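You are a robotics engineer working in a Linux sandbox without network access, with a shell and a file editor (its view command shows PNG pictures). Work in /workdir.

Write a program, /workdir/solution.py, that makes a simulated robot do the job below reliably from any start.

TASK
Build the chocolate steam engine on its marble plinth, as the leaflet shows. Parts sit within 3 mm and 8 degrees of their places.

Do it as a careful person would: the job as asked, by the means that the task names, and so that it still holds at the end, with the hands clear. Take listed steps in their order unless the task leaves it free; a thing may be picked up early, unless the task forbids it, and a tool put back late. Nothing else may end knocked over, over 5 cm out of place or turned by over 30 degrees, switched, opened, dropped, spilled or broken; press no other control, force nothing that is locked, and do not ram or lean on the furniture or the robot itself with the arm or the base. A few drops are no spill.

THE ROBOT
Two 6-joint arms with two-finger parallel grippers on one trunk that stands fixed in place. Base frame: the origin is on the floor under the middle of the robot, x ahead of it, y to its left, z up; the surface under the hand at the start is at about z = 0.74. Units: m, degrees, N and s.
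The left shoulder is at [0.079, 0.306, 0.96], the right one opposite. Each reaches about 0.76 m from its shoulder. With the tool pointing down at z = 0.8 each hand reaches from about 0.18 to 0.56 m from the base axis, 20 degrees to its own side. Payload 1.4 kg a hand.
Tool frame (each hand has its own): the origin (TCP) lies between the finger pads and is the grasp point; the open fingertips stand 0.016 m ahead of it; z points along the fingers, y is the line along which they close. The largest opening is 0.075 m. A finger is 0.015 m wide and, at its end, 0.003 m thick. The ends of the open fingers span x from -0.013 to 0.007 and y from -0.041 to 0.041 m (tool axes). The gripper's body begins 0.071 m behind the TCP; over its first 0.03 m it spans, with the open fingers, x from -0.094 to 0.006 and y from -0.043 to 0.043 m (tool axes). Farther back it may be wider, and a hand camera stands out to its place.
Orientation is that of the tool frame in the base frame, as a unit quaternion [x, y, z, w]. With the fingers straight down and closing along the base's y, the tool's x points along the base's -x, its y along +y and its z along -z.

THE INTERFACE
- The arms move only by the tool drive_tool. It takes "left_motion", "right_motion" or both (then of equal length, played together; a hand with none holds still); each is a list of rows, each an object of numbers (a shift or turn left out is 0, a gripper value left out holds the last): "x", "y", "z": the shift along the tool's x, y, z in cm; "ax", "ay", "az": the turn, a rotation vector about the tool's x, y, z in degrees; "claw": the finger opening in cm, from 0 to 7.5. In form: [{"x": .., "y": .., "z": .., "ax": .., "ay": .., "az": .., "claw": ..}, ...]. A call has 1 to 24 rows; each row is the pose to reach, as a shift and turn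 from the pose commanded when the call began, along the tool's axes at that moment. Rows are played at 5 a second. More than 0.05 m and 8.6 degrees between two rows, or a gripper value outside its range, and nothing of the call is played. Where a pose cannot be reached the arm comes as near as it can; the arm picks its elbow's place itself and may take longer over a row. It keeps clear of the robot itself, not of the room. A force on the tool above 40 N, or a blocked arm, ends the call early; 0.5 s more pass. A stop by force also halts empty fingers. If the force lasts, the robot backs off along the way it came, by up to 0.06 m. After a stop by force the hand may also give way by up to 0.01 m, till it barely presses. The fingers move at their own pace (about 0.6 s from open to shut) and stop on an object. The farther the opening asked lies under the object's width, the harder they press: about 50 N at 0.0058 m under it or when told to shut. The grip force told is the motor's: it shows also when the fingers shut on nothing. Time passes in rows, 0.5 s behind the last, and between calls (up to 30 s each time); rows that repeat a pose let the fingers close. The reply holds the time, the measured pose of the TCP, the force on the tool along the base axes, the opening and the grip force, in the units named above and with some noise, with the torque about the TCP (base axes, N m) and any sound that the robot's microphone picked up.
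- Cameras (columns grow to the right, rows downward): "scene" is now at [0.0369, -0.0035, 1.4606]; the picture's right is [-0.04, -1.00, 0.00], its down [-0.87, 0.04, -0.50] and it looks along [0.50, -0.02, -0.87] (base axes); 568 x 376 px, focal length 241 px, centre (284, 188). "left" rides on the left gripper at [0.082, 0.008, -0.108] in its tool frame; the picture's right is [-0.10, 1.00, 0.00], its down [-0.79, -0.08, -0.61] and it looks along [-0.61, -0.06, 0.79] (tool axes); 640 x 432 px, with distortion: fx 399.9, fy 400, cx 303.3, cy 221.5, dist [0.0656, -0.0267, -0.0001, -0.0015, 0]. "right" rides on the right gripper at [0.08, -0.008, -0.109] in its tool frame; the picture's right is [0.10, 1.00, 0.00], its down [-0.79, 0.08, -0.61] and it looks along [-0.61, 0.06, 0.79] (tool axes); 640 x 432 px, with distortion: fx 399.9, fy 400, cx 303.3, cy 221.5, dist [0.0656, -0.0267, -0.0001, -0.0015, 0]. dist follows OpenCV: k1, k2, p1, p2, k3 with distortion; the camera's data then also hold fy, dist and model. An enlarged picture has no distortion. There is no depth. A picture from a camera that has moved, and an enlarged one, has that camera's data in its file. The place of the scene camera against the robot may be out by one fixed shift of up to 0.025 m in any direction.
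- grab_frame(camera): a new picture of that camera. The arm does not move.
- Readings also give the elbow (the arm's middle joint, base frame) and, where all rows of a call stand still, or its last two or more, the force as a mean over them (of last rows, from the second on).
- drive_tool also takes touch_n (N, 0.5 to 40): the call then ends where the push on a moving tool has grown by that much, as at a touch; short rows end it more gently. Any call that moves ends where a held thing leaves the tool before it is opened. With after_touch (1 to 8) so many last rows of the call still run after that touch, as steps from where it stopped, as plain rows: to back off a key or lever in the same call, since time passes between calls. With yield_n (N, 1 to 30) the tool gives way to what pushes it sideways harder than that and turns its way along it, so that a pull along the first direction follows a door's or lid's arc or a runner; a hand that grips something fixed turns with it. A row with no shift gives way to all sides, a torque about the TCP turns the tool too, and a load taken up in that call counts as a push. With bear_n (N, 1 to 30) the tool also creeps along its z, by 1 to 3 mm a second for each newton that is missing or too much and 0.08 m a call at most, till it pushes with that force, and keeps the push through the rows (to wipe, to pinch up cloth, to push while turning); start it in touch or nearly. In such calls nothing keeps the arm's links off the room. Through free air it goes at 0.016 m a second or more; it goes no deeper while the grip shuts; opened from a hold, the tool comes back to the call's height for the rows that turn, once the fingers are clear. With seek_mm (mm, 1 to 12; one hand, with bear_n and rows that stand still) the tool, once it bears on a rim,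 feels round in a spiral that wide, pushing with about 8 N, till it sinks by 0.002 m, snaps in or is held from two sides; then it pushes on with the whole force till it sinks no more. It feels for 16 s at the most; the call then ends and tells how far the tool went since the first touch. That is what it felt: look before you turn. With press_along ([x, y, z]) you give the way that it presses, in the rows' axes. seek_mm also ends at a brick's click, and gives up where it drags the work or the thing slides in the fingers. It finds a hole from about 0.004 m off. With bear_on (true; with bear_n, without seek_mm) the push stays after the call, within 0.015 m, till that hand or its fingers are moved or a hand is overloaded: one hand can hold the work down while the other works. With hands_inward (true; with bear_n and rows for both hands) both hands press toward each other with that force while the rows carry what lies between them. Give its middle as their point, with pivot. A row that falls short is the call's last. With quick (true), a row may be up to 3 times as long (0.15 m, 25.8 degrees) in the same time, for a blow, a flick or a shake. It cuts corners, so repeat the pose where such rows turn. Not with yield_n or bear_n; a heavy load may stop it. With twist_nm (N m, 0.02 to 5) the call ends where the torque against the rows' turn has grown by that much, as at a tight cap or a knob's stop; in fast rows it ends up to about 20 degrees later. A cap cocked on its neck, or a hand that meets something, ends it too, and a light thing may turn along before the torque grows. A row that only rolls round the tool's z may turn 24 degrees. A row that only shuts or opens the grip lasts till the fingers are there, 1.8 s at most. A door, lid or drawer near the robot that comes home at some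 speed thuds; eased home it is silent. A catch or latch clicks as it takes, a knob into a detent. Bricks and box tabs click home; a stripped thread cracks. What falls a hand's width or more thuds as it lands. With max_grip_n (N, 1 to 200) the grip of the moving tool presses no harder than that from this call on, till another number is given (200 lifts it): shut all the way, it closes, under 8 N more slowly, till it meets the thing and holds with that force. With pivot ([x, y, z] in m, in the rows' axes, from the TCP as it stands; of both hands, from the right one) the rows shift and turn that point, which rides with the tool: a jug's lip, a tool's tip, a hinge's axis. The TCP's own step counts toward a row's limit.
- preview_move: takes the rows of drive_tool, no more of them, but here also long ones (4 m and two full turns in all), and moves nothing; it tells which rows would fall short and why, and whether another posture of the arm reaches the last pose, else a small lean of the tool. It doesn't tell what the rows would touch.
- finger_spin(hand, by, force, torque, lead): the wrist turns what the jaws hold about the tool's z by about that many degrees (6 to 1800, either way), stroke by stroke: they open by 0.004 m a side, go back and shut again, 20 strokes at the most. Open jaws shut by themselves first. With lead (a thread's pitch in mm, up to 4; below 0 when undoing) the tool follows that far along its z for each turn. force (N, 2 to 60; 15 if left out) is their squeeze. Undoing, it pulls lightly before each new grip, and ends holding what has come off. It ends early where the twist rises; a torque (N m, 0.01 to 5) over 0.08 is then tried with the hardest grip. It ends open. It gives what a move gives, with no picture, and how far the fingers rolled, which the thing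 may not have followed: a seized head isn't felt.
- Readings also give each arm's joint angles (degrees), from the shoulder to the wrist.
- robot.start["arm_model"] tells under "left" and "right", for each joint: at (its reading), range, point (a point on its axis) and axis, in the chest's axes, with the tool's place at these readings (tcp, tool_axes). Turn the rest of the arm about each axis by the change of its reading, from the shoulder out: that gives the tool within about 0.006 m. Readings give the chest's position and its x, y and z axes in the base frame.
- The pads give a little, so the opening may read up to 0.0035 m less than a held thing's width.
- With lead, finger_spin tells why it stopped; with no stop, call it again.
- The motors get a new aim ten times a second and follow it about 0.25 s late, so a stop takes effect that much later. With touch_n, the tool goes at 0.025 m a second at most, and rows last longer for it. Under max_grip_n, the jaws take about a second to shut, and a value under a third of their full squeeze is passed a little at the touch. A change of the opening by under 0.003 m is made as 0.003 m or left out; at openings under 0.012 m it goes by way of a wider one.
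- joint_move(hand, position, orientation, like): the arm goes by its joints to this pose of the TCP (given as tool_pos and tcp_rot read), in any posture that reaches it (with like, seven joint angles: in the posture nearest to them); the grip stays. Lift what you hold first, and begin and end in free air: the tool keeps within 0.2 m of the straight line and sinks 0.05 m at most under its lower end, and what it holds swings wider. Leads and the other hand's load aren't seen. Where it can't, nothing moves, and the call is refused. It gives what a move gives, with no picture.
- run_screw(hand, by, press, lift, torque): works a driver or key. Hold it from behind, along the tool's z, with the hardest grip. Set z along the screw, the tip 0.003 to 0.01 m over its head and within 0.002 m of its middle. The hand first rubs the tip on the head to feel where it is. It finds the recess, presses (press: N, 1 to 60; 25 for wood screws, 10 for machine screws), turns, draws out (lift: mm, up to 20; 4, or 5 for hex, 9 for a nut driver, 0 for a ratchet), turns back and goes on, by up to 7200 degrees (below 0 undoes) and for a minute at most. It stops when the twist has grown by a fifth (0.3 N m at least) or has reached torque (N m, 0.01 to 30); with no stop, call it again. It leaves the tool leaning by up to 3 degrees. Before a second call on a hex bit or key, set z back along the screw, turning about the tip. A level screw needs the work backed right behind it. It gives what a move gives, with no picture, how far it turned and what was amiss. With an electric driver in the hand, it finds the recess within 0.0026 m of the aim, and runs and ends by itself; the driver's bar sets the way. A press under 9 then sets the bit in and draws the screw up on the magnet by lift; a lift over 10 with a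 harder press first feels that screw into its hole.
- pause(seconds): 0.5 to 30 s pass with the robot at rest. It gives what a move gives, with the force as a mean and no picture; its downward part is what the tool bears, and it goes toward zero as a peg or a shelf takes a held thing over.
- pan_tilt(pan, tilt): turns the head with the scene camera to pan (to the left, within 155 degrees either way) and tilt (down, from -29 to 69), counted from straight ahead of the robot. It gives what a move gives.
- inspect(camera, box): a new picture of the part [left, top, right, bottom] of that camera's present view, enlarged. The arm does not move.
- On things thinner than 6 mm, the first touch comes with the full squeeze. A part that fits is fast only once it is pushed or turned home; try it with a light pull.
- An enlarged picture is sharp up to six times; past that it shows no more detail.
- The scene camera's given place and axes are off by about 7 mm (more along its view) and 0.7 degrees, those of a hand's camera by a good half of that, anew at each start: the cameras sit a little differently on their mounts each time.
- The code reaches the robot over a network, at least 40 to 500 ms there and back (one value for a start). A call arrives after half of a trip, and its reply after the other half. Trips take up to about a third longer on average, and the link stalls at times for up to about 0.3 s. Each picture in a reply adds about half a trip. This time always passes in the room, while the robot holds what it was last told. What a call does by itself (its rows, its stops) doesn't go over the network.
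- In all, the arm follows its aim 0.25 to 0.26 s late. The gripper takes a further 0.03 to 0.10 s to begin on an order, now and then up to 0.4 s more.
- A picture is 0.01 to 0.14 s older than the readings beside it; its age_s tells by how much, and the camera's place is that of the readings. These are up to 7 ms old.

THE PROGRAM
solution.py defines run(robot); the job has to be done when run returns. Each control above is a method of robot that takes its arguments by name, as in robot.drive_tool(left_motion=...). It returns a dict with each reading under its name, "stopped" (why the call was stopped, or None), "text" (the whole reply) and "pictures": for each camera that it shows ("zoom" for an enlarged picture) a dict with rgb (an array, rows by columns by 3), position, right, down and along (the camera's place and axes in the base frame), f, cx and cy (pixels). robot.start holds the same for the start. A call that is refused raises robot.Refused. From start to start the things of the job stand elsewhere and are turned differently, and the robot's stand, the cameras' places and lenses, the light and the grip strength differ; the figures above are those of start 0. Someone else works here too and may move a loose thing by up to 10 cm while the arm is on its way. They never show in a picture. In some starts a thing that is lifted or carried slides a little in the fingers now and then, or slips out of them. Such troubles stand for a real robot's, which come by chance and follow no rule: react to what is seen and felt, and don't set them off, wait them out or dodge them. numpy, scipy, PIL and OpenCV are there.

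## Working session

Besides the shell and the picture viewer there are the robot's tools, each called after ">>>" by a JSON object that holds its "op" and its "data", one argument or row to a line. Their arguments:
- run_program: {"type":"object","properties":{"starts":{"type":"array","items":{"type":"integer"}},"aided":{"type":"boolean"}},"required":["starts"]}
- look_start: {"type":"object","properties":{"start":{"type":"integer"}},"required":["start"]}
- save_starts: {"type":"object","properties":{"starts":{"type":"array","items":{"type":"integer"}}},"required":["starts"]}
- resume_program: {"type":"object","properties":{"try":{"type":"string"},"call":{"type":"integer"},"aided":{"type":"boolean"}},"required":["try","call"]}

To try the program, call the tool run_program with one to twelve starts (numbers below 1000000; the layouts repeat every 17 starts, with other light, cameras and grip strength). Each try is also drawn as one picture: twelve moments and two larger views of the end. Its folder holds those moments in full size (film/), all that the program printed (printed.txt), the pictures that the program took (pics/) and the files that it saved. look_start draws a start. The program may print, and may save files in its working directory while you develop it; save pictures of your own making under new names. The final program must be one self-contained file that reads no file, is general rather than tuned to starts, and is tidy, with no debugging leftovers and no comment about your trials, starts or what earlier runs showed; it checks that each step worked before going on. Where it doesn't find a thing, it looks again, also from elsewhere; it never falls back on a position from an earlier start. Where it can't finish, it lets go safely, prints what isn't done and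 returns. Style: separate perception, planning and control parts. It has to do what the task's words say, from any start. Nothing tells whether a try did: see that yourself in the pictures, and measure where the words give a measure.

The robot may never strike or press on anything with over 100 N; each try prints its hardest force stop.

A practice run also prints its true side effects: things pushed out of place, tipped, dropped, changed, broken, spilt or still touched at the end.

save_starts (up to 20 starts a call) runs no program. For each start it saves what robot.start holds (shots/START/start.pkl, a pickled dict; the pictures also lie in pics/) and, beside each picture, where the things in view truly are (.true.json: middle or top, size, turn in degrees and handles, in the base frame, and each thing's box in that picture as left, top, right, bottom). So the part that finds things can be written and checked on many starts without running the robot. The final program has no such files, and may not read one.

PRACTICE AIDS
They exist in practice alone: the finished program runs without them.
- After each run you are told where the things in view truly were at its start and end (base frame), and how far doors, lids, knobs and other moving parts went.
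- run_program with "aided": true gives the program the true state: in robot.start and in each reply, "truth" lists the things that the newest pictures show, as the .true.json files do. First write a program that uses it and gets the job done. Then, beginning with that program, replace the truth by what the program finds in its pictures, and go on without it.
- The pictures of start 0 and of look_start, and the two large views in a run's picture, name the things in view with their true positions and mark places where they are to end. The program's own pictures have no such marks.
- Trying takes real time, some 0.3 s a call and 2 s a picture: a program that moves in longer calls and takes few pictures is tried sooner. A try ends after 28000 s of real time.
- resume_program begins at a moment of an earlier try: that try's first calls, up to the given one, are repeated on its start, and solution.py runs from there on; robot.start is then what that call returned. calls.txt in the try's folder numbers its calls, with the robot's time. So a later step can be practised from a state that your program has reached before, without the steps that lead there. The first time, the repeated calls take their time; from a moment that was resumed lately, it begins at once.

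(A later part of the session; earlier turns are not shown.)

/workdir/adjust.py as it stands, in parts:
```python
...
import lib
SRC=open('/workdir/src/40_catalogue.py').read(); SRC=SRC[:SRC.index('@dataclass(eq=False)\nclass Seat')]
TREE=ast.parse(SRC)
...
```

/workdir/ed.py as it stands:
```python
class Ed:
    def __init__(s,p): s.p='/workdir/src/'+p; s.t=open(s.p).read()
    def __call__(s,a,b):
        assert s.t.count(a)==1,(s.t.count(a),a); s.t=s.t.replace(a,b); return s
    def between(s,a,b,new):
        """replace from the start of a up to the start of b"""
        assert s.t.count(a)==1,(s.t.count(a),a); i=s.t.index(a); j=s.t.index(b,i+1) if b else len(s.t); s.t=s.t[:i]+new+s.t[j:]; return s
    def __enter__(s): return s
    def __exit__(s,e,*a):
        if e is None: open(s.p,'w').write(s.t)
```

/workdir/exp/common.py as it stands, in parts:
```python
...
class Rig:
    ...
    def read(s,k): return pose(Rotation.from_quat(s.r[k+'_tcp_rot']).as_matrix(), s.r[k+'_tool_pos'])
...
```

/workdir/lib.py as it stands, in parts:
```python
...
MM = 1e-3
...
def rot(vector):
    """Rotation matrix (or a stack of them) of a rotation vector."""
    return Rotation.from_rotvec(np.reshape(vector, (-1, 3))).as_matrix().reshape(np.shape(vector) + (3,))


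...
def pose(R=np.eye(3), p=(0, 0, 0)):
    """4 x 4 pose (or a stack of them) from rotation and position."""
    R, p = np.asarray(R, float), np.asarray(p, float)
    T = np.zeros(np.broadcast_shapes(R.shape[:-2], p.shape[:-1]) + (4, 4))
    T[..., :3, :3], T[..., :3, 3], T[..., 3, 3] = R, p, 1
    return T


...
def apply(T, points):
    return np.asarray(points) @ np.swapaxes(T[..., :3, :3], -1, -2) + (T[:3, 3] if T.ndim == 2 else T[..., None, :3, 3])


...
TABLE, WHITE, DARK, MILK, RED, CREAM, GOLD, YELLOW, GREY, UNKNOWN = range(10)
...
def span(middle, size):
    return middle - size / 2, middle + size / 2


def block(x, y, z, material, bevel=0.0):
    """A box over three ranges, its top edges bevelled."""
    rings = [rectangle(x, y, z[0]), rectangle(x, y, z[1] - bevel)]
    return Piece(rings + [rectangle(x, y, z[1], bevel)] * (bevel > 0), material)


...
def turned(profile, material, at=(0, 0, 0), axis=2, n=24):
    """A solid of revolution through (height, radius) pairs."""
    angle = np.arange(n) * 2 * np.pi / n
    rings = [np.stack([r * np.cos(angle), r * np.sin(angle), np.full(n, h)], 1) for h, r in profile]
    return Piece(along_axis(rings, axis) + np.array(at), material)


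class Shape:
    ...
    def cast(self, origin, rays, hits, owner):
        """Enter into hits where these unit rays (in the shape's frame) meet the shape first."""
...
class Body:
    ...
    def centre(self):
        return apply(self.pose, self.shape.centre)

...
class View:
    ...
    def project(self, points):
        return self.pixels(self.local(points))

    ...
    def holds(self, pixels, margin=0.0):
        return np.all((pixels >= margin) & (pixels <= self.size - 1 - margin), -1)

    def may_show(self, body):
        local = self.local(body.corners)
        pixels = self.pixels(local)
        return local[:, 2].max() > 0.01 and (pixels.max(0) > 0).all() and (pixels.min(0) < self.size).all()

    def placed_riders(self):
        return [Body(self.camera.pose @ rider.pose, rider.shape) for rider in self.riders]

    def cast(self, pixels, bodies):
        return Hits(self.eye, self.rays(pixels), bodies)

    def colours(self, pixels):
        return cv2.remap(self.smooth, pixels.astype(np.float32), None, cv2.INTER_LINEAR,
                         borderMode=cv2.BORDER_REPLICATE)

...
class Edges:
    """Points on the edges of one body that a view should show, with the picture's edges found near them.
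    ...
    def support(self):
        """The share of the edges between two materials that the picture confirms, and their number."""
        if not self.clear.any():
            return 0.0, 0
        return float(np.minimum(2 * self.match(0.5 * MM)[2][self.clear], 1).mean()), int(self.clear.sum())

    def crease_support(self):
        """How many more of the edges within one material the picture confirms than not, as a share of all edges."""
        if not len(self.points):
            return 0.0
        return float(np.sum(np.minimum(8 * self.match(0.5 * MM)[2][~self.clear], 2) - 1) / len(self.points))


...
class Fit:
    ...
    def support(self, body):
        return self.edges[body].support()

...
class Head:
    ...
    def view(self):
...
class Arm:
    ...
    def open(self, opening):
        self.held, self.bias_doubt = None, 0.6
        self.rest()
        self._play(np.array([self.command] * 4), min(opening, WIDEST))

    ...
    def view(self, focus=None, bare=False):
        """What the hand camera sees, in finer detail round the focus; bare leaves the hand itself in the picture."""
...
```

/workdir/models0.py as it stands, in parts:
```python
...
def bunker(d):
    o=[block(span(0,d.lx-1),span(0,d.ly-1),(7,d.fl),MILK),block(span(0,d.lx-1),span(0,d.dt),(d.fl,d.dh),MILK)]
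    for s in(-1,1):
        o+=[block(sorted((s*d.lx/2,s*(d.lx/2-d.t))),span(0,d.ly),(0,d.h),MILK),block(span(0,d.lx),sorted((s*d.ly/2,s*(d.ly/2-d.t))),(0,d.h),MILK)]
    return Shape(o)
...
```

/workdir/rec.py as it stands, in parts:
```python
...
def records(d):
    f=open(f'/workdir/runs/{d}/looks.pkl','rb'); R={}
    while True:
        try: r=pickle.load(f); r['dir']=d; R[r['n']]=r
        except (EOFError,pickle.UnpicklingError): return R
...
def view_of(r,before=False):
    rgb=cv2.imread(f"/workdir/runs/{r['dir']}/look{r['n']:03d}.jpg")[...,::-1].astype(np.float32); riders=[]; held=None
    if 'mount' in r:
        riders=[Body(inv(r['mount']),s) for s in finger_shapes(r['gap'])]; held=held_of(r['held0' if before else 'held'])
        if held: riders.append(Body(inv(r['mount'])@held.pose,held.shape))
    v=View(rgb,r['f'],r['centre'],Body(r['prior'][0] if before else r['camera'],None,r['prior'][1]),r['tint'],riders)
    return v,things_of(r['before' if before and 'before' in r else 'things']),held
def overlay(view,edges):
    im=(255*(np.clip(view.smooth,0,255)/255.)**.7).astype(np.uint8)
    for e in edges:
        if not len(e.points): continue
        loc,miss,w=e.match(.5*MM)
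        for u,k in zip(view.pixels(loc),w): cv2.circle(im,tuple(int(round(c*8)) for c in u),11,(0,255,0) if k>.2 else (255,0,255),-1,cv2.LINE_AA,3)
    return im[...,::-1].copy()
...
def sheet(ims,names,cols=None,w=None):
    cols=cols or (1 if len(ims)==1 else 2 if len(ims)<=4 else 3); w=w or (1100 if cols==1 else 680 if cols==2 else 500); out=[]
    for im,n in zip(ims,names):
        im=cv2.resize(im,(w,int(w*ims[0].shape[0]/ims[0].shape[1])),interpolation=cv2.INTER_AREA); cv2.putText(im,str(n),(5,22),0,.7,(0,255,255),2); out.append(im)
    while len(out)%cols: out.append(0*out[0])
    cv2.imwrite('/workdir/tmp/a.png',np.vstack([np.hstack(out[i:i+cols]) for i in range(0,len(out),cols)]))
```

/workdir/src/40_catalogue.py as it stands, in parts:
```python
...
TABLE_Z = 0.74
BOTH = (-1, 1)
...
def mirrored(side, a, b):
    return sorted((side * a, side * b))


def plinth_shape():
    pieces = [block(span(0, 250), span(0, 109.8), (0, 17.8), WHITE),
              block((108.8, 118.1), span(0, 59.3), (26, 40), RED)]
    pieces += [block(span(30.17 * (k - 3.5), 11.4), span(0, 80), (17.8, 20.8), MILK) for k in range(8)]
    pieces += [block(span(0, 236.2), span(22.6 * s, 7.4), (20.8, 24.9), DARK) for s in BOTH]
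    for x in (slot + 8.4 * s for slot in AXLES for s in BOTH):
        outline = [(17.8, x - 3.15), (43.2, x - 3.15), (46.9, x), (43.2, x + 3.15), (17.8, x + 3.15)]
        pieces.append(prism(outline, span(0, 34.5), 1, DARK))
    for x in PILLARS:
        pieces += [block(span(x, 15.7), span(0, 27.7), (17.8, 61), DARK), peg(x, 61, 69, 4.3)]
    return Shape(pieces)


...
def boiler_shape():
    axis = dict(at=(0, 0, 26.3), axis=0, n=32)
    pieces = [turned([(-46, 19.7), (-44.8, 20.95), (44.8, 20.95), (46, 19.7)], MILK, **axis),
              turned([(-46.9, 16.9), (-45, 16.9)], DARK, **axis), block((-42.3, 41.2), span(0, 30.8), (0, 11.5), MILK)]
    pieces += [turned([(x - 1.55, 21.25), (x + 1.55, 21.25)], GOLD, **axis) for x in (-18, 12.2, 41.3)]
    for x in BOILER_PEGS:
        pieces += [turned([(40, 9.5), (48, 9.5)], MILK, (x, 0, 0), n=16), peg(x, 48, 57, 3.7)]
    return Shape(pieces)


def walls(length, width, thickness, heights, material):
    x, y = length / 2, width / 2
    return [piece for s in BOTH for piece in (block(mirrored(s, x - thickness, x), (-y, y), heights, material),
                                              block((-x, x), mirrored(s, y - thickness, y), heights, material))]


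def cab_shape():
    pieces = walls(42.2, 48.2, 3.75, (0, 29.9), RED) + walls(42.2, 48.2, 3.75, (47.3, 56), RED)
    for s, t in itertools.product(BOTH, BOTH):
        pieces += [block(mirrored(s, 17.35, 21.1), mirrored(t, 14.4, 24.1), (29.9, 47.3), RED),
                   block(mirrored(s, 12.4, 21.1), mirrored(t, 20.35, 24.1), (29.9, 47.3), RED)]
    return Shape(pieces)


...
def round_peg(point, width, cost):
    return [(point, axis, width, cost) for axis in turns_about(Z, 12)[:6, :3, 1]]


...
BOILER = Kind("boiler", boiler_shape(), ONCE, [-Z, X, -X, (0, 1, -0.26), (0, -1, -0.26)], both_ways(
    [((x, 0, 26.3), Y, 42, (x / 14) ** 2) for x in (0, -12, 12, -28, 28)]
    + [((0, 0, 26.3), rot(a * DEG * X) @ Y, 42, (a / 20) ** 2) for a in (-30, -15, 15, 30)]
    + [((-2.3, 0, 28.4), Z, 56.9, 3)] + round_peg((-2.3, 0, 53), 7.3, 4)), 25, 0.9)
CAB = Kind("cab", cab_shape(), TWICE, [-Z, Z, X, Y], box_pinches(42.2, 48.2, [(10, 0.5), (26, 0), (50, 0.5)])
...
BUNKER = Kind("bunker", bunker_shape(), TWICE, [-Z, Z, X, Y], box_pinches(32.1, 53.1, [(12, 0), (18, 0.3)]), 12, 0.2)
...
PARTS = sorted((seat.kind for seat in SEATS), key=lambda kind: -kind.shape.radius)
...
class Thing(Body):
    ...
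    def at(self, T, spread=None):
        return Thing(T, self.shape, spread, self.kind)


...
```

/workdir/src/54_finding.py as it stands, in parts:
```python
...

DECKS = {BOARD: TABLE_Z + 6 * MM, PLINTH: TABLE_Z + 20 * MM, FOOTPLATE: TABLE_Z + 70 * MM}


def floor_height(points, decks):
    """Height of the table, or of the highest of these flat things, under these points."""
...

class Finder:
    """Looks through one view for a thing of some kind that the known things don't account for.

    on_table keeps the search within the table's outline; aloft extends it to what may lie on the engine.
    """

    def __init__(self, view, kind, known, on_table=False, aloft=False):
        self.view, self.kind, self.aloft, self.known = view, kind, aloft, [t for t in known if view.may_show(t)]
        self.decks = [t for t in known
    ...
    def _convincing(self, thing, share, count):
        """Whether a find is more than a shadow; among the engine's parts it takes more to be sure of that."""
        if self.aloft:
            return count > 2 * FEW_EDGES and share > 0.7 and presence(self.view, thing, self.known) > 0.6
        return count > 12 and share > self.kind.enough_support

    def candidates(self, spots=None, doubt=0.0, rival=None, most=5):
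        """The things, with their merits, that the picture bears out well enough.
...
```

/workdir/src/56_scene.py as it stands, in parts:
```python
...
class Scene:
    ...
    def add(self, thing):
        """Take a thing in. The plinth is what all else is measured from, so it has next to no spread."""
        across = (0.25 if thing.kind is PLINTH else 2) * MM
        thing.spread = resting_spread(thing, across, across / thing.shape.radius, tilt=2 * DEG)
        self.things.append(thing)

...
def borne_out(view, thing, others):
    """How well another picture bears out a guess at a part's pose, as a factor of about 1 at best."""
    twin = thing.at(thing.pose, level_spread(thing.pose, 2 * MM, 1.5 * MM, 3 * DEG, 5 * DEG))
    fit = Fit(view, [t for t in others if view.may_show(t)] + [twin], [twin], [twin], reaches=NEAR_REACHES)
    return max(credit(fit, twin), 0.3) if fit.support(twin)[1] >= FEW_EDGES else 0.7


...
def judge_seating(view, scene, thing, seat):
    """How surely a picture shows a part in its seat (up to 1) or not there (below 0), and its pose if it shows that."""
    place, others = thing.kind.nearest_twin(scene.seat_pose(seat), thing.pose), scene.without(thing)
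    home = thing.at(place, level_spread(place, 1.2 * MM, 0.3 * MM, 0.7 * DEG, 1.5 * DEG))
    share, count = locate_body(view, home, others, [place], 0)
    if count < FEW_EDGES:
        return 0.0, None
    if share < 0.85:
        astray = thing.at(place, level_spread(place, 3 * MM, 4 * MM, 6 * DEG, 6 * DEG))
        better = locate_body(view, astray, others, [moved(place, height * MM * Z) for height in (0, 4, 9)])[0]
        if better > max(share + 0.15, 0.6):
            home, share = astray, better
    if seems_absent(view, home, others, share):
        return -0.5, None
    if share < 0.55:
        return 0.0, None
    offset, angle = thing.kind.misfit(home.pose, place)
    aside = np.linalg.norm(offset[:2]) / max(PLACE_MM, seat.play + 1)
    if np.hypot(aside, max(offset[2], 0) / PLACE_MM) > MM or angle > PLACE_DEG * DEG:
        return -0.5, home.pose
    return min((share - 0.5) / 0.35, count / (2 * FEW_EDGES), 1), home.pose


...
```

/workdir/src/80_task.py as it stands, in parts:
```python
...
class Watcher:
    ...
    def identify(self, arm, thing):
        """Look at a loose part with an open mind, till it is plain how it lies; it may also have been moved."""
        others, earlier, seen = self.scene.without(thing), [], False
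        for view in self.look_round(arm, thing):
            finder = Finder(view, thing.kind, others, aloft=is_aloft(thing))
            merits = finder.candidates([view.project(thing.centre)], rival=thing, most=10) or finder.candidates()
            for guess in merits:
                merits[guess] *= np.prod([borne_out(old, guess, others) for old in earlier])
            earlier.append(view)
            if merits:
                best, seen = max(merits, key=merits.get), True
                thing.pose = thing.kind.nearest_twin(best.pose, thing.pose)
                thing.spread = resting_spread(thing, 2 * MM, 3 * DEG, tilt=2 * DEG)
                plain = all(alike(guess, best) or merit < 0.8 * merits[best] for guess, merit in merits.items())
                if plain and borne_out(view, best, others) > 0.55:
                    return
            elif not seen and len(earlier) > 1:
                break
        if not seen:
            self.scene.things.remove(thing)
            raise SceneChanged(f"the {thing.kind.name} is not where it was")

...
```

```bash
cd /workdir && cat > tmp/e.py <<'EOF'
exec(open('/workdir/ed.py').read())
with Ed('40_catalogue.py') as R:
    R.between('def walls(','def cab_shape','')
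    R('''def plinth_shape():''','''def walls(length, width, thickness, heights, material, middle=0.0):
    x, y = length / 2, width / 2
    ends = [block(np.add(middle, mirrored(s, x - thickness, x)), (-y, y), heights, material) for s in BOTH]
    return ends + [block(span(middle, length), mirrored(s, y - thickness, y), heights, material) for s in BOTH]


def plinth_shape():''')
    R('''    pieces = [turned([(-46, 19.7), (-44.8, 20.95), (44.8, 20.95), (46, 19.7)], MILK, **axis),
              turned([(-46.9, 16.9), (-45, 16.9)], DARK, **axis), block((-42.3, 41.2), span(0, 30.8), (0, 11.5), MILK)]
''','''    pieces = [turned([(-46, 19.7), (-44.8, 20.95), (44.8, 20.95), (46, 19.7)], MILK, **axis),
              turned([(-46.9, 16.9), (-45, 16.9)], DARK, **axis), *walls(83.5, 30.8, 3.5, (0, 11.5), MILK, -0.55)]
''')
    R('''round_peg((-2.3, 0, 53), 7.3, 4)), 25, 0.9)''','''round_peg((-2.3, 0, 53), 7.3, 4)), 25, 0.9,
    perches=[(0, s * 0.777, 0.629) for s in BOTH])''')
with Ed('54_finding.py') as R:
    R('''        """Whether a find is more than a shadow; among the engine's parts it takes more to be sure of that."""
''','''        """Whether a find is more than a shadow; among the engine's parts it takes more to be sure of that."""
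        if self.kind in PARTS and (np.abs(thing.centre[:2]) > FARTHEST).any():
            return False
''')
    R('''FOOTPLATE: TABLE_Z + 70 * MM}
''','''FOOTPLATE: TABLE_Z + 70 * MM}
FARTHEST = 0.92, 0.8  # ahead and to either side; what shows beyond that is no part on the table
OVERTURNED = pose(rot(np.pi * Y), BUNKER.shape.high * Z)
''')
    R('''class Finder:''','''def shows_divider(view, bunker, others):
    """1 if the picture shows the bunker's divider, -1 if it shows none where it should be, 0 if it can't tell."""
    grid = np.stack(np.broadcast_arrays(np.linspace(-11, 11, 12)[:, None], np.linspace(-7, 7, 29), 19.4), -1)
    points = apply(bunker.pose, grid * MM)
    pixels, depth = view.project(points), np.linalg.norm(points - view.eye, axis=-1)
    hits = view.cast(pixels.reshape(-1, 2), [t for t in others if view.may_show(t)] + view.placed_riders() + [bunker])
    rows = np.flatnonzero(((hits.nearness.reshape(depth.shape) * (depth - 1 * MM) < 1) & view.holds(pixels, 3)).all(1))
    if len(rows) < 5:
        return 0
    across = np.log(view.colours(pixels[rows[1:-1]]) + 8).mean(0)
    return 1 if np.abs(across[4:-4] - (across[:-8] + across[8:]) / 2).max() > 0.13 else -1


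def way_up_is_right(view, thing, others):
    """1, -1, or 0 if the picture can't tell; only the bunker has the same outline both ways up."""
    if thing.kind is not BUNKER:
        return 1
    return shows_divider(view, thing, others) or -shows_divider(view, thing.at(thing.pose @ OVERTURNED), others)


class Finder:''')
with Ed('56_scene.py') as R:
    R('''    if share < 0.55:
        return 0.0, None
    offset, angle''','''    if share < 0.55:
        return 0.0, None
    if way_up_is_right(view, home, others) < 0:
        return -0.5, home.pose @ OVERTURNED
    offset, angle''')
with Ed('80_task.py') as R:
    R('''                merits[guess] *= np.prod([borne_out(old, guess, others) for old in earlier])
            earlier.append(view)
''','''                if sum(way_up_is_right(each, guess, others) for each in earlier + [view]) < 0:
                    guess.pose = guess.pose @ OVERTURNED
                merits[guess] *= np.prod([borne_out(old, guess, others) for old in earlier])
            earlier.append(view)
''')
    R('''                if plain and borne_out(view, best, others) > 0.55:
                    return
''','''                way_up_seen = any(way_up_is_right(each, best, others) for each in earlier)
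                if plain and way_up_seen and borne_out(view, best, others) > 0.55:
                    return
''')
EOF
python3 tmp/e.py && python3 build.py && cat > tmp/t.py <<'EOF'
from rec import *
R=records('029_start73'); ims=[];names=[]
for n in (49,55,56,58,59,48):
    v,T,h=view_of(R[n]); b=[t for t in view_of(R[n],True)[1] if t.kind is BOILER][0]; others=[t for t in T if t.kind is not BOILER]
    t0=time.time(); F=Finder(v,BOILER,others); m=F.candidates([v.project(b.centre)],rival=b,most=10)
    print(n,round(time.time()-t0,1),[(round(x*1e6),t.pose[2,:3].round(2),(t.centre*1e3).round()) for t,x in sorted(m.items(),key=lambda e:-e[1])][:4])
    if m:
        t=max(m,key=m.get); E=Edges(v,t,others+[t],2*MM); print('   ',E.support(),E.crease_support()); im=overlay(v,[E]); c=np.clip(v.project(t.centre).astype(int),230,v.size-230); ims.append(im[c[1]-230:c[1]+230,c[0]-230:c[0]+230]); names.append(n)
sheet(ims,names,3,460)
EOF
python3 -c "exec(open('tmp/t.py').read())"
```

```text
49 2.9 [(1043, array([-0.05,  0.76, -0.64]), array([648., 267., 762.]))]
    (0.7088971617373553, 228) 0.11094733097218429
55 1.1 [(1512, array([-0.05,  0.75, -0.65]), array([647., 269., 762.]))]
    (0.7857589679930329, 214) 0.14854426987576683
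56 1.2 [(4102, array([-0.05,  0.75, -0.66]), array([646., 267., 761.])), (1333, array([-0.05,  1.  , -0.07]), array([645., 267., 764.]))]
    (0.9463777512098169, 237) 0.20342605968078376
58 2.8 []
59 1.2 [(3773, array([-0.05,  0.75, -0.66]), array([646., 267., 760.]))]
    (0.9409743631294525, 231) 0.21659600147175787
48 0.9 [(2756, array([-0.02,  0.81, -0.59]), array([648., 268., 762.])), (1405, array([-0.12, -0.81, -0.58]), array([648., 269., 762.])), (1372, array([-0.02,  0.97, -0.22]), array([654., 271., 756.])), (1296, array([-0.02,  0.98, -0.19]), array([652., 270., 759.]))]
    (0.891056539465439, 189) 0.1428634803049268
```

View /workdir/tmp/a.png

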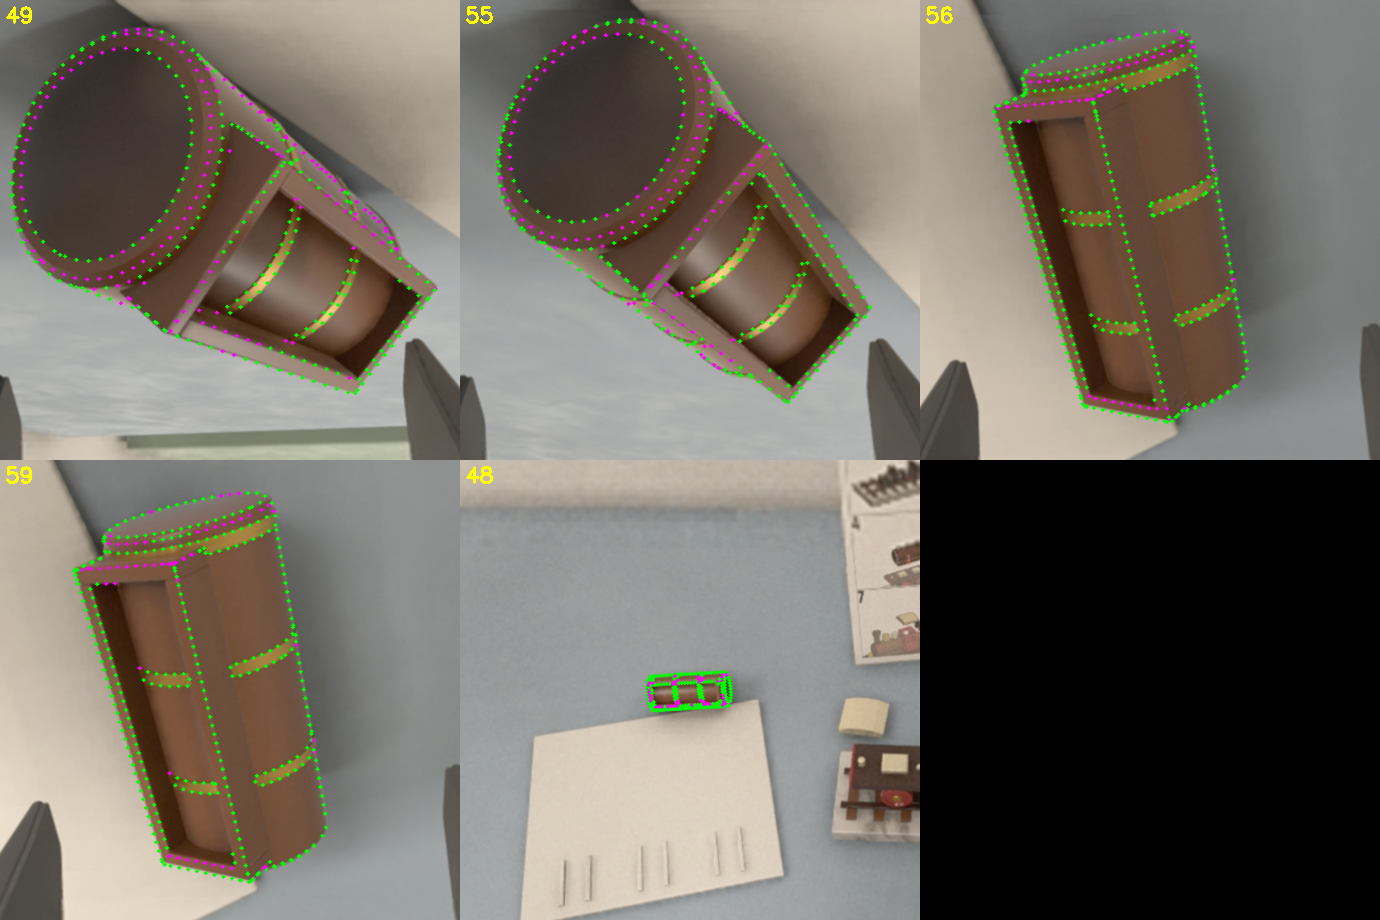

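```bash
cd /workdir && ls exp && cat exp/res*.py 2>/dev/null | head -40; cat build.py; ls runs/029_start73/state* | head -20 | tr '\n' ' '; grep -n "def " sim.py
```

```text
common.py
creep.py
dbg.py
dragtest.py
e1.py
e2.py
e3.py
e4.py
e5.py
e6.py
e7.py
few.py
"""build.py [main.py] : concatenate src/*.py (+ an experiment) into solution.py; lib.py is always the plain library."""
import sys,glob
parts=''.join(open(f).read() for f in sorted(glob.glob('/workdir/src/*.py')))
open('/workdir/lib.py','w').write(parts)
extra=''.join('\n\n'+open(f).read() for f in sys.argv[1:])
open('/workdir/solution.py','w').write(parts+extra)
runs/029_start73/state0017.pkl runs/029_start73/state0032.pkl runs/029_start73/state0047.pkl runs/029_start73/state0066.pkl runs/029_start73/state0093.pkl runs/029_start73/state0117.pkl runs/029_start73/state0143.pkl runs/029_start73/state0163.pkl runs/029_start73/state0194.pkl runs/029_start73/state0217.pkl runs/029_start73/state0247.pkl runs/029_start73/state0274.pkl runs/029_start73/state0286.pkl runs/029_start73/state0301.pkl runs/029_start73/state0338.pkl runs/029_start73/state0358.pkl runs/029_start73/state0378.pkl runs/029_start73/state0398.pkl runs/029_start73/state0419.pkl runs/029_start73/state0439.pkl 3:def state_of(f):
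14:def dry(s,only=None):
38:def until(s,name,nth=0):
49:def why(s,name,where,nth=0,slide=0):
69:def seat_cost(sc,models,seat,step=10,tilt_max=None):
```

```bash
cd /workdir && cat src/70_control.py src/62_paths.py src/64_sliding.py
```

```text
# ======================================================================================
# Control: the head and the arms
# ======================================================================================

GUARD_N = 15


class Trouble(Exception):
    """A step has not worked out; the job goes on from a fresh look."""


class SceneChanged(Trouble):
    """Something doesn't lie where it is believed to."""


class Rig:
    """The robot, with its latest readings."""

    def __init__(self, robot):
        self.robot, self.readings = robot, dict(robot.start)

    def call(self, control, **arguments):
        try:
            reply = getattr(self.robot, control)(**arguments)
        except self.robot.Refused as refusal:
            raise Trouble(f"{control} was refused: {refusal}") from refusal
        self.readings.update(reply)
        return reply

    def picture(self, camera, box):
        return self.call("inspect", camera=camera, box=[float(edge) for edge in box])["pictures"]["zoom"]

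    def frame_size(self, camera):
        return np.array(self.robot.start["pictures"][camera]["rgb"].shape[1::-1])

    def enlarged(self, camera, pixel, zoom):
        """A picture of the part of the camera's view round that pixel."""
        size = self.frame_size(camera)
        corner = np.clip(pixel - size / zoom / 2, 0, size - size / zoom)
        return self.picture(camera, [*corner, *(corner + size / zoom)])


class Head:
    """Takes in the whole table with the scene camera."""
    ZOOM, AIMS = 3, ((0, 56), (15, 48), (-15, 48), (0, 64))

    def __init__(self, rig):
        self.rig, self.camera, self.aims = rig, None, itertools.cycle(self.AIMS)

    def look_elsewhere(self):
        self.camera = None

    def view(self):
        if self.camera is None:
            pan, tilt = next(self.aims)
            self.rig.call("pan_tilt", pan=pan, tilt=tilt)
        self.rig.call("pause", seconds=0.5)
        whole = self.rig.call("grab_frame", camera="scene")["pictures"]["scene"]
        if self.camera is None:
            self.camera = Body(camera_pose(whole["position"], whole["right"], whole["along"]), None,
                               spread_of(15 * MM, 0.7 * DEG))
        corners = apply(inv(self.camera.pose), [(x, y, TABLE_Z) for x in (0.2, 0.95) for y in (-0.66, 0.76)])
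        pixels = corners[:, :2] / corners[:, 2:] * whole["f"] + (whole["cx"], whole["cy"])
        size = self.rig.frame_size("scene")
        low, high, tile = np.maximum(pixels.min(0), 0), np.minimum(pixels.max(0), size), size / self.ZOOM
        centres = [np.linspace(a + t / 2, b - t / 2, int(np.ceil((b - a) / t))) for a, b, t in zip(low, high, tile)]
        tiles = [self.rig.enlarged("scene", np.array(centre), self.ZOOM) for centre in itertools.product(*centres)]
        rgb, f, centre = stitch(whole, tiles, self.ZOOM)
        return View(rgb, f, centre, self.camera, table_tint(rgb))


class Arm:
    """Moves one arm to true poses, and takes pictures with its camera. held is a part given in the tool frame."""
    ZOOM = 2
    JOINT_LAG = np.array([0.13, 0.35, 0.18, 0.15, 0.19, 0.18]) * DEG
    JOINT_STIFFNESS = np.array([80, 80, 80, 14, 13, 13])
    MOST_BIAS = np.repeat([12 * MM, 3 * DEG], 3)

    def __init__(self, rig, scene, side):
        self.rig, self.scene, self.side, self.model = rig, scene, side, ArmModel(side)
        self.held, self.held_width, self.load, self.tint = None, 0.0, 0.0, None
        self.command, self.bias, self.bias_doubt = self.reading, np.zeros(6), 0.5

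    def _read(self, name):
        return self.rig.readings[f"{self.side}_{name}"]

    @property
    def reading(self):
        return pose(Rotation.from_quat(self._read("tcp_rot")).as_matrix(), self._read("tool_pos"))

    @property
    def q(self):
        return inverse(self.side, self.reading)[0]

    @property
    def tool(self):
        return self.model.tool(self.q)

    @property
    def gap(self):
        return self._read("finger_gap")

    @property
    def point(self):
        """The point of the tool that matters most."""
        return self.held.centre if self.held else PAD

    def _joints(self, poses):
        return np.array([self.model.nearest_joints(T, self.point) for T in poses])

    def _play(self, commands, opening=None, **options):
        """Play rows to these poses. The robot counts them from its last command, so that is kept track of."""
        pairs = list(zip([self.command, *commands], commands))
        counts = [int(np.max(np.divide(pose_gap(a, b), (48 * MM, 8 * DEG)))) + 1 for a, b in pairs]
        commands = np.vstack([blend(a, b, np.arange(1, n + 1) / n) for (a, b), n in zip(pairs, counts)])
        claw = {} if opening is None else {"claw": 100 * float(opening)}
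        for part in np.array_split(commands, -(-len(commands) // 24)):
            steps = pose_step(inv(self.command) @ part) * np.repeat([100, 1 / DEG], 3)
            rows = [dict(zip(("x", "y", "z", "ax", "ay", "az"), step.tolist()), **claw) for step in steps]
            reply = self.rig.call("drive_tool", **{f"{self.side}_motion": rows}, **options)
            stop = reply["stopped"] or ("as far as the arm can" in reply["text"] and "out of reach")
            self.command, self.bias_doubt = (self.reading, 0.8) if stop else (part[-1], self.bias_doubt)
            if self.held and self.gap < self.held_width - 5 * MM:
                kind, self.held, self.load = self.held.kind, None, 0.0
                raise Trouble(f"the {kind.name} has slipped out of the fingers")
            if stop:
                raise Trouble(f"the {self.side} arm was stopped: {stop}")

    def _sag(self, q):
        """How far the joints give way, at these readings, to each newton that pulls the held part down."""
        nudged = forward(self.side, q[:, None] + 1e-4 * np.eye(7, 6, -1))
        heights = apply(nudged, [self.point])[..., 0, 2]
        return (heights[:, 1:] - heights[:, :1]) / 1e-4 / self.JOINT_STIFFNESS

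    def _drive(self, q, opening=None, free=True, **options):
        """Go through rows of joint readings, leading each joint by what friction and load hold it back.

        What is missed at the end of a move in free air is put down, in part, to the last command or the load.
        """
        leads = [np.zeros(6)]
        for step in np.diff([self.q, *q], axis=0):
            leads.append(np.clip(leads[-1] + step, -self.JOINT_LAG, self.JOINT_LAG))
        led = forward(self.side, q + leads[1:] + self.load * self._sag(q))
        led = inverse(self.side, pose(rot(self.bias[3:]) @ led[:, :3, :3], led[:, :3, 3] + self.bias[:3]))[0]
        self._play(forward(self.side, within_limits(led, 0.3 * DEG)), opening, **options)
        wanted = forward(self.side, q[-1])
        if pose_gap(self.reading, wanted)[0] > 4 * MM:
            self.rig.call("pause", seconds=1)
        if free:
            got = self.reading
            self.bias += self.bias_doubt * np.r_[wanted[:3, 3] - got[:3, 3], rotvec(wanted[:3, :3] @ got[:3, :3].T)]
            self.bias = np.clip(self.bias, -self.MOST_BIAS, self.MOST_BIAS)
            self.bias_doubt = max(self.bias_doubt / (1 + self.bias_doubt), 0.25)

    def _follow(self, q, stride, opening=None, **options):
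        """Go through these joint readings by at most stride a row, easing in and out."""
        poses = forward(self.side, q)
        distance, angle = pose_gap(poses[:-1], poses[1:])
        turn = np.maximum(angle, 1.3 * np.abs(np.diff(q[:, :3], axis=0)).max(1))
        progress = np.r_[0, np.cumsum(np.maximum(distance / stride, turn / (7 * DEG)) + 1e-9)]
        rows = int(np.ceil(progress[-1])) + 2
        weights = np.minimum(np.minimum(np.arange(rows) + 1, rows - np.arange(rows)), 2)
        marks = progress[-1] * np.cumsum(weights) / weights.sum()
        along = np.stack([np.interp(marks, progress, joint) for joint in q.T], 1)
        for part in np.array_split(along, -(-rows // 23)):
            self._drive(np.vstack([part, part[-1]]), opening, **options)

    def balls(self, opening):
        balls = hand_balls(opening)
        if self.held:
            carried = part_balls(self.held.shape)
            balls = np.vstack([balls, np.column_stack([apply(self.held.pose, carried[:, :3]), carried[:, 3]])])
        return balls

    def travel(self, goal, opening=None, margin=18 * MM):
        """Go to the joint readings goal on a way that is clear of everything."""
        goal = within_limits(goal, 1.5 * DEG)
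        way = free_way(self.model, self.q, goal, self.balls(max(self.gap, opening or 0)), self.scene.obstacles, margin)
        if way is None:
            raise Trouble(f"there is no free way for the {self.side} arm")
        self._follow(way, (30 if self.held else 40) * MM, opening)

    def line(self, goal, stride=10 * MM, **options):
        """Go straight to a true pose."""
        self._follow(np.vstack([self.q, self._joints(blend(self.tool, goal, np.arange(1, 9) / 8))]), stride, **options)

    def miss(self, goal, point=PAD):
        """How far a point given in the tool frame is from where the goal has it, and the turn that is left."""
        return apply(goal, point) - apply(self.tool, point), pose_gap(self.tool, goal)[1]

    def settle(self, goal, across, up, point=PAD, turn=0.8 * DEG, tries=3):
        """Make up for the joints' friction and sag, till the tool is that near to a true pose; tells whether it is."""
        for attempt in range(tries + 1):
            offset, angle = self.miss(goal, point)
            if np.linalg.norm(offset[:2]) < across and abs(offset[2]) < up and angle < turn:
                return True
            if attempt >= 2 and np.linalg.norm(offset) > 7.5 * MM:
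                raise Trouble(f"the {self.side} arm doesn't get where it should")
            if attempt < tries:
                self._drive(self._joints(blend(self.tool, goal, [0.5, 1]))[[0, 1, 1, 1]])
        return False

    def creep(self, goal, point):
        """Go straight down to a true pose, in steps too short to press hard on anything; tells whether it got there."""
        count = int(pose_gap(self.tool, goal)[0] / (4 * MM)) + 1
        for step in blend(self.tool, goal, np.arange(1, count + 1) / count):
            self.line(step, 5 * MM, free=False, touch_n=GUARD_N)
            if self.miss(step, point)[0][2] < -6 * MM:
                return False
        return True

    def haul(self, goal):
        """Drag what the fingers hold or bear on toward a true pose, and make up for how far it lags."""
        bias = self.bias.copy()
        for _ in range(2):
            self.line(goal, 5 * MM)
        self.bias = bias

    def bear(self, load):
        """Stay in place, pulling the held part straight up with that many newtons; below 0 that presses it down."""
        self.load = load
        self._drive(np.array([self.q] * 4), free=False)

    def press(self, force):
        """Press the held part straight down with about that force, and ease off by what the joints have given."""
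        before, weight = self.reading, self.load
        self.bear(-force)
        self.load = weight
        self._play(np.array([moved(self.reading, np.clip((before - self.reading)[2, 3], 0, 2 * MM) * Z)] * 3))

    def hold(self, part):
        """Take note of the part between the shut fingers, and take up its weight."""
        self.held, self.held_width, self.load = part, self.gap, part.kind.weight_n

    def rest(self):
        """Stop pushing, even against the joints' friction, which the fingers shake off as they move."""
        self.load = 0.0
        self._play(np.array([self.reading] * 2))

    def open(self, opening):
        self.held, self.bias_doubt = None, 0.6
        self.rest()
        self._play(np.array([self.command] * 4), min(opening, WIDEST))

    def close(self, force):
        self.rest()
        self._play(np.array([self.command] * 2), 0, max_grip_n=force)
        self.rig.call("pause", seconds=0.5)
        self.bias_doubt = 0.7

    def view(self, focus=None, bare=False):
        """What the hand camera sees, in finer detail round the focus; bare leaves the hand itself in the picture."""
        self.rig.call("pause", seconds=0.5)
        whole = self.rig.picture(self.side, [0, 0, *self.rig.frame_size(self.side)])
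        camera = self.model.camera(self.q)
        local = apply(inv(camera.pose), self.tool[:3, 3] if focus is None else focus)
        pixel = local[:2] / max(local[2], 0.05) * whole["f"] + (whole["cx"], whole["cy"])
        rgb, f, centre = stitch(whole, [self.rig.enlarged(self.side, pixel, self.ZOOM)], self.ZOOM)
        if bare:
            tints = [table_tint(rgb)] + [self.tint] * (self.tint is not None)
            self.tint = max(tints, key=lambda tint: tint[1] - tint[0])
            return View(rgb, f, centre, Body(self.model.mount), self.tint)
        to_camera = inv(self.model.mount)
        riders = [Body(to_camera, shape) for shape in finger_shapes(self.gap)]
        if self.held:
            riders.append(Body(to_camera @ self.held.pose, self.held.shape))
        return View(rgb, f, centre, camera, self.tint, riders)


# ======================================================================================
# Planning: free ways for an arm, and places to look from
# ======================================================================================

def parked(side):
    """Joint angles at which the hand is high over its shoulder, out of the other's way and the scene camera's."""
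    return np.array([38 if side == "left" else -38, -30, 90, 80, 0, 0]) * DEG


def joint_line(vias, step=1.5 * DEG):
    parts = [np.linspace(a, b, int(np.abs(b - a).max() / step) + 2)[1:] for a, b in zip(vias, vias[1:])]
    return np.vstack([vias[0]] + parts)


def free_way(model, start, goal, balls, obstacles, margin):
    """Joint readings from start to goal, as low as keeps the balls on the tool that margin clear; None if none does.

    Near both ends the way may be as close to things as the ends themselves are.
    """
    ends = model.tool(np.array([start, goal]))
    at_ends = np.minimum(clearance(ends, balls, obstacles, margin), margin) - 1 * MM
    radial = unit((ends[:, :3, 3] - ARM_BASE[model.side]) * (1, 1, 0))
    best, best_slack = None, -margin / 2
    for level, inward in itertools.product(TABLE_Z + np.array([0, 90, 130, 170, 220, 280]) * MM, (0, 0.06, 0.14)):
        raised = moved(ends, np.maximum(level - ends[:, 2, 3:], 0) * Z - inward * radial)
        vias = within_limits(model.joints(raised, 1)[0], 3 * DEG) if level > TABLE_Z or inward else []
        way = joint_line([start, *vias, goal])
        tools = model.tool(way)
        from_ends = np.linalg.norm(tools[:, None, :3, 3] - ends[:, :3, 3], axis=-1)
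        needed = np.minimum((at_ends + 0.2 * from_ends).min(1), margin)
        slack = (clearance(tools, balls, obstacles, margin) - needed).min()
        if slack >= 0:
            return way
        if slack > best_slack:
            best, best_slack = way, slack
    return best


def clear_above(model, tool, balls, obstacles):
    """Joint readings that put the tool just high enough over that pose to be well clear, or as high as it reaches."""
    raised = moved(tool, (LIFT + np.arange(5)[:, None] * 12 * MM) * Z)
    q, room = model.joints(raised)
    reached = max(np.cumprod(room > 3 * DEG).sum(), 1)
    return q[clearance(raised[:reached], balls, obstacles, 14 * MM).argmax()]


def way_down(tool, balls, obstacles, lowest, margin=7 * MM):
    """The sideways offset that leaves most room to come down to that far over a tool pose.

    Also gives the height below which the way straight down is narrow.
    """
    heights = np.arange(lowest, LIFT + 50 * MM, 3 * MM)
    offsets = np.vstack([0 * X] + [reach * MM * turns_about(Z, 8)[:, :3, 0] for reach in (2, 4, 6)])
    lacking = margin - clearance(moved(tool, offsets[:, None] + heights[:, None] * Z), balls, obstacles, margin)
    best = (np.sum(lacking ** 2, 1) + 0.3 * np.sum(offsets ** 2, 1)).argmin()
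    return offsets[best], max(heights[lacking[0] > 0.5 * MM], default=0) + 3 * MM


def parting_gap(tool, gap, obstacles):
    """The opening at which to leave a part that is held at that gap: as wide as the fingers have room for."""
    sweep = drawn_back(tool, np.linspace(0, HOVER, 6)[:, None])
    spares = SPARE_TO_LEAVE + np.array([1, 3, 5, 7, 10, 13]) * MM
    rooms = [clearance(sweep, hand_balls(gap + spare), obstacles, 10 * MM).min() for spare in spares]
    return gap + spares[np.argmax(np.minimum(rooms, spares / 2 - 1 * MM))]


def hand_turns(heading, tilt, roll):
    """Orientations of a tool that leans by tilt from pointing down, toward that heading, and is rolled about itself."""
    return rot(heading * Z) @ rot((np.pi / 2 - tilt) * Y) @ rot(roll * X) @ TOOL_AT_ZERO


def viewpoints(model, obstacles, target, distance, count, margin, blockers=()):
    """Joint readings at which the hand camera has the target above the fingers and not behind the blockers.

    They are as unlike each other, and the readings of the last look, as may be.
    """
    outward = np.arctan2(*(target - ARM_BASE[model.side])[1::-1])
    angles = np.meshgrid(np.arange(-45, 46, 15), np.arange(-15, 61, 15), np.arange(-105, 106, 15))
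    swing, tilt, roll = np.reshape(angles, (3, -1, 1)) * DEG
    R = hand_turns(outward + swing, tilt, roll)
    tools = pose(R, target - R @ apply(model.mount, distance * unit([0, -0.25, 1])))
    q, room = model.joints(tools, 1)
    sights = unit((tools @ model.mount)[:, :3, 3] - target)
    fine = np.flatnonzero((room > 10 * DEG) & (np.abs(q[:, 4]) < 50 * DEG) & (sights[:, 2] > 0.35))
    if len(fine):
        fine = fine[clearance(tools[fine], hand_balls(WIDEST)[::3], obstacles, margin) >= margin - 1e-9]
    if not len(fine):
        return viewpoints(model, obstacles, target, distance + 0.04, count, margin, blockers) if distance < 0.35 else []
    q, sights = q[fine], sights[fine]
    lines = shift(target + np.linspace(15 * MM, 120 * MM, 12)[:, None, None] * sights)
    worth = 2 * sights[:, 2] - 3 * (clearance(lines, np.zeros((1, 4)), blockers, 4 * MM, False).min(0) < 3 * MM)
    last_sight = unit((model.tool(model.last_q) @ model.mount)[:3, 3] - target)
    traits, chosen = np.hstack([q, 3 * sights]), [np.r_[model.last_q, 3 * last_sight]]
    for _ in range(count):
        novelty = np.linalg.norm(traits[:, None] - chosen, axis=-1).min(1)
        chosen.append(traits[np.argmax(np.minimum(novelty, 2.5) + worth - 0.1 * np.abs(q[:, 4:]).sum(1))])
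    return [trait[:6] for trait in chosen[1:]]


# ======================================================================================
# Planning: sliding things to where the arms can work on them
# ======================================================================================

STROKE, FINGERTIP = 45 * MM, np.array([2, 0, 15]) * MM
SITE_SHIFT, SITE_TURN, OVERSHOOT = 33 * MM, 21 * DEG, 1.3
EASY_SEATING, HOPELESS_SEATING = 4.0, 25.0


def stays_clear(thing, goals, others):
    """For each goal, whether the thing can slide there without meeting the others."""
    ways = np.array([blend(thing.pose, goal, np.linspace(0, 1, 7)) for goal in goals])
    room = clearance(moved(ways, 4 * MM * Z), part_balls(thing.shape), others, 3 * MM, False)
    return room.min(1) > room[:, 0] - 0.5 * MM


def is_precarious(thing, transfer):
    """Whether a low part lies so far out that taking it in this way might well push it out of reach."""
    return transfer.taking_cost > 7 and stakes(thing.pose) > 3 and thing.corners[:, 2].max() < TABLE_Z + 42 * MM


def dragging_stroke(model, thing, others):
    """The tool pose at which the shut fingertips bear on a far part, and the shift that draws it in; or None."""
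    outward = unit((thing.centre - ARM_BASE[model.side]) * (1, 1, 0))
    pulls = -STROKE * rot(np.array([0, 20, -20, 40, -40, 60, -60])[:, None] * DEG * Z) @ outward
    pull = pulls[stays_clear(thing, moved(thing.pose, pulls), others).argmax()]
    beyond, tilt, roll = np.reshape(np.meshgrid(np.linspace(-0.8, 0.4, 13), np.arange(30, 81, 5) * DEG,
                                                np.arange(-90, 91, 30) * DEG), (3, -1, 1))
    spots = thing.centre + beyond * ((thing.corners - thing.centre) @ outward).max() * outward
    tools = pose(hand_turns(np.arctan2(outward[1], outward[0]), tilt, roll), spots) @ shift(-FINGERTIP)
    lifts, balls = np.arange(thing.shape.radius, -10 * MM, -1 * MM)[:, None] * Z, hand_balls(0)
    touches = clearance(moved(tools, lifts[:, None]), balls[balls[:, 2] > 0], [thing], 1 * MM, False) < 0
    tools = moved(tools, lifts[touches.argmax(0)])
    sweep = moved(tools, np.array([0 * Z, 15 * MM * Z, pull / 2, pull])[:, None])
    room = model.joints(sweep, 1)[1].min(0)
    clear = clearance(sweep, balls, others, 10 * MM).min(0)
    tips_only = touches.any(0) & (clearance(tools, balls, [thing], 1 * MM, False) > -1.5 * MM)
    fine = tips_only & (room > 1 * DEG) & (clear > 1 * MM)
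    worth = 3 * beyond[:, 0] - tilt[:, 0] + clear / (10 * MM) + np.minimum(room / (8 * DEG), 1)
    return (tools[np.where(fine, worth, -np.inf).argmax()], pull) if fine.any() else None


def awkwardness(scene, models, T, seats):
    """For each of these seats, how much harder than is easy it would be to fill with the plinth at that pose."""
    site, costs = Scene(), []
    site.things = [t.at(T) if t.kind is PLINTH else t for t in scene.things if t.kind in FIXTURES]
    for seat in SEATS:
        part = Thing(site.seat_pose(seat), seat.kind.shape, None, seat.kind, seat)
        if seat in seats:
            costs.append(TransferPlanner(site, models, part, [seat]).seating_cost(HOPELESS_SEATING))
        site.things.append(part)
    return np.maximum(np.array(costs) - EASY_SEATING, 0)


def better_site(scene, models):
    """A slide of the bare plinth, by a little, that makes the engine much easier to build; None if there is none."""
    plinth = scene.first(PLINTH)
    present = awkwardness(scene, models, plinth.pose, SEATS)
    if present.sum() < 8:
        return None
    shifts = np.vstack([0 * X, SITE_SHIFT * turns_about(Z, 8)[2:7, :3, 0]])
    turns = pose(rot(np.array([0, -SITE_TURN, SITE_TURN])[:, None] * Z))
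    poses = moved(plinth.pose @ turns, shifts[:, None]).reshape(-1, 4, 4)[1:]
    farther = [blend(plinth.pose, T, 1.1) for T in poses]
    poses = poses[stays_clear(plinth, farther, scene.without(plinth) + scene.bounds)]
    worst = [SEATS[k] for k in np.argsort(-present)[:4]]
    poses = sorted(poses, key=lambda T: awkwardness(scene, models, T, worst).sum())[:4]
    fees = [awkwardness(scene, models, T, SEATS).sum() for T in poses]
    transfer = TransferPlanner(scene, models, plinth, []).plan_slide(poses, fees) if poses else None
    return transfer if transfer and transfer.cost < present.sum() - 3 else None
```

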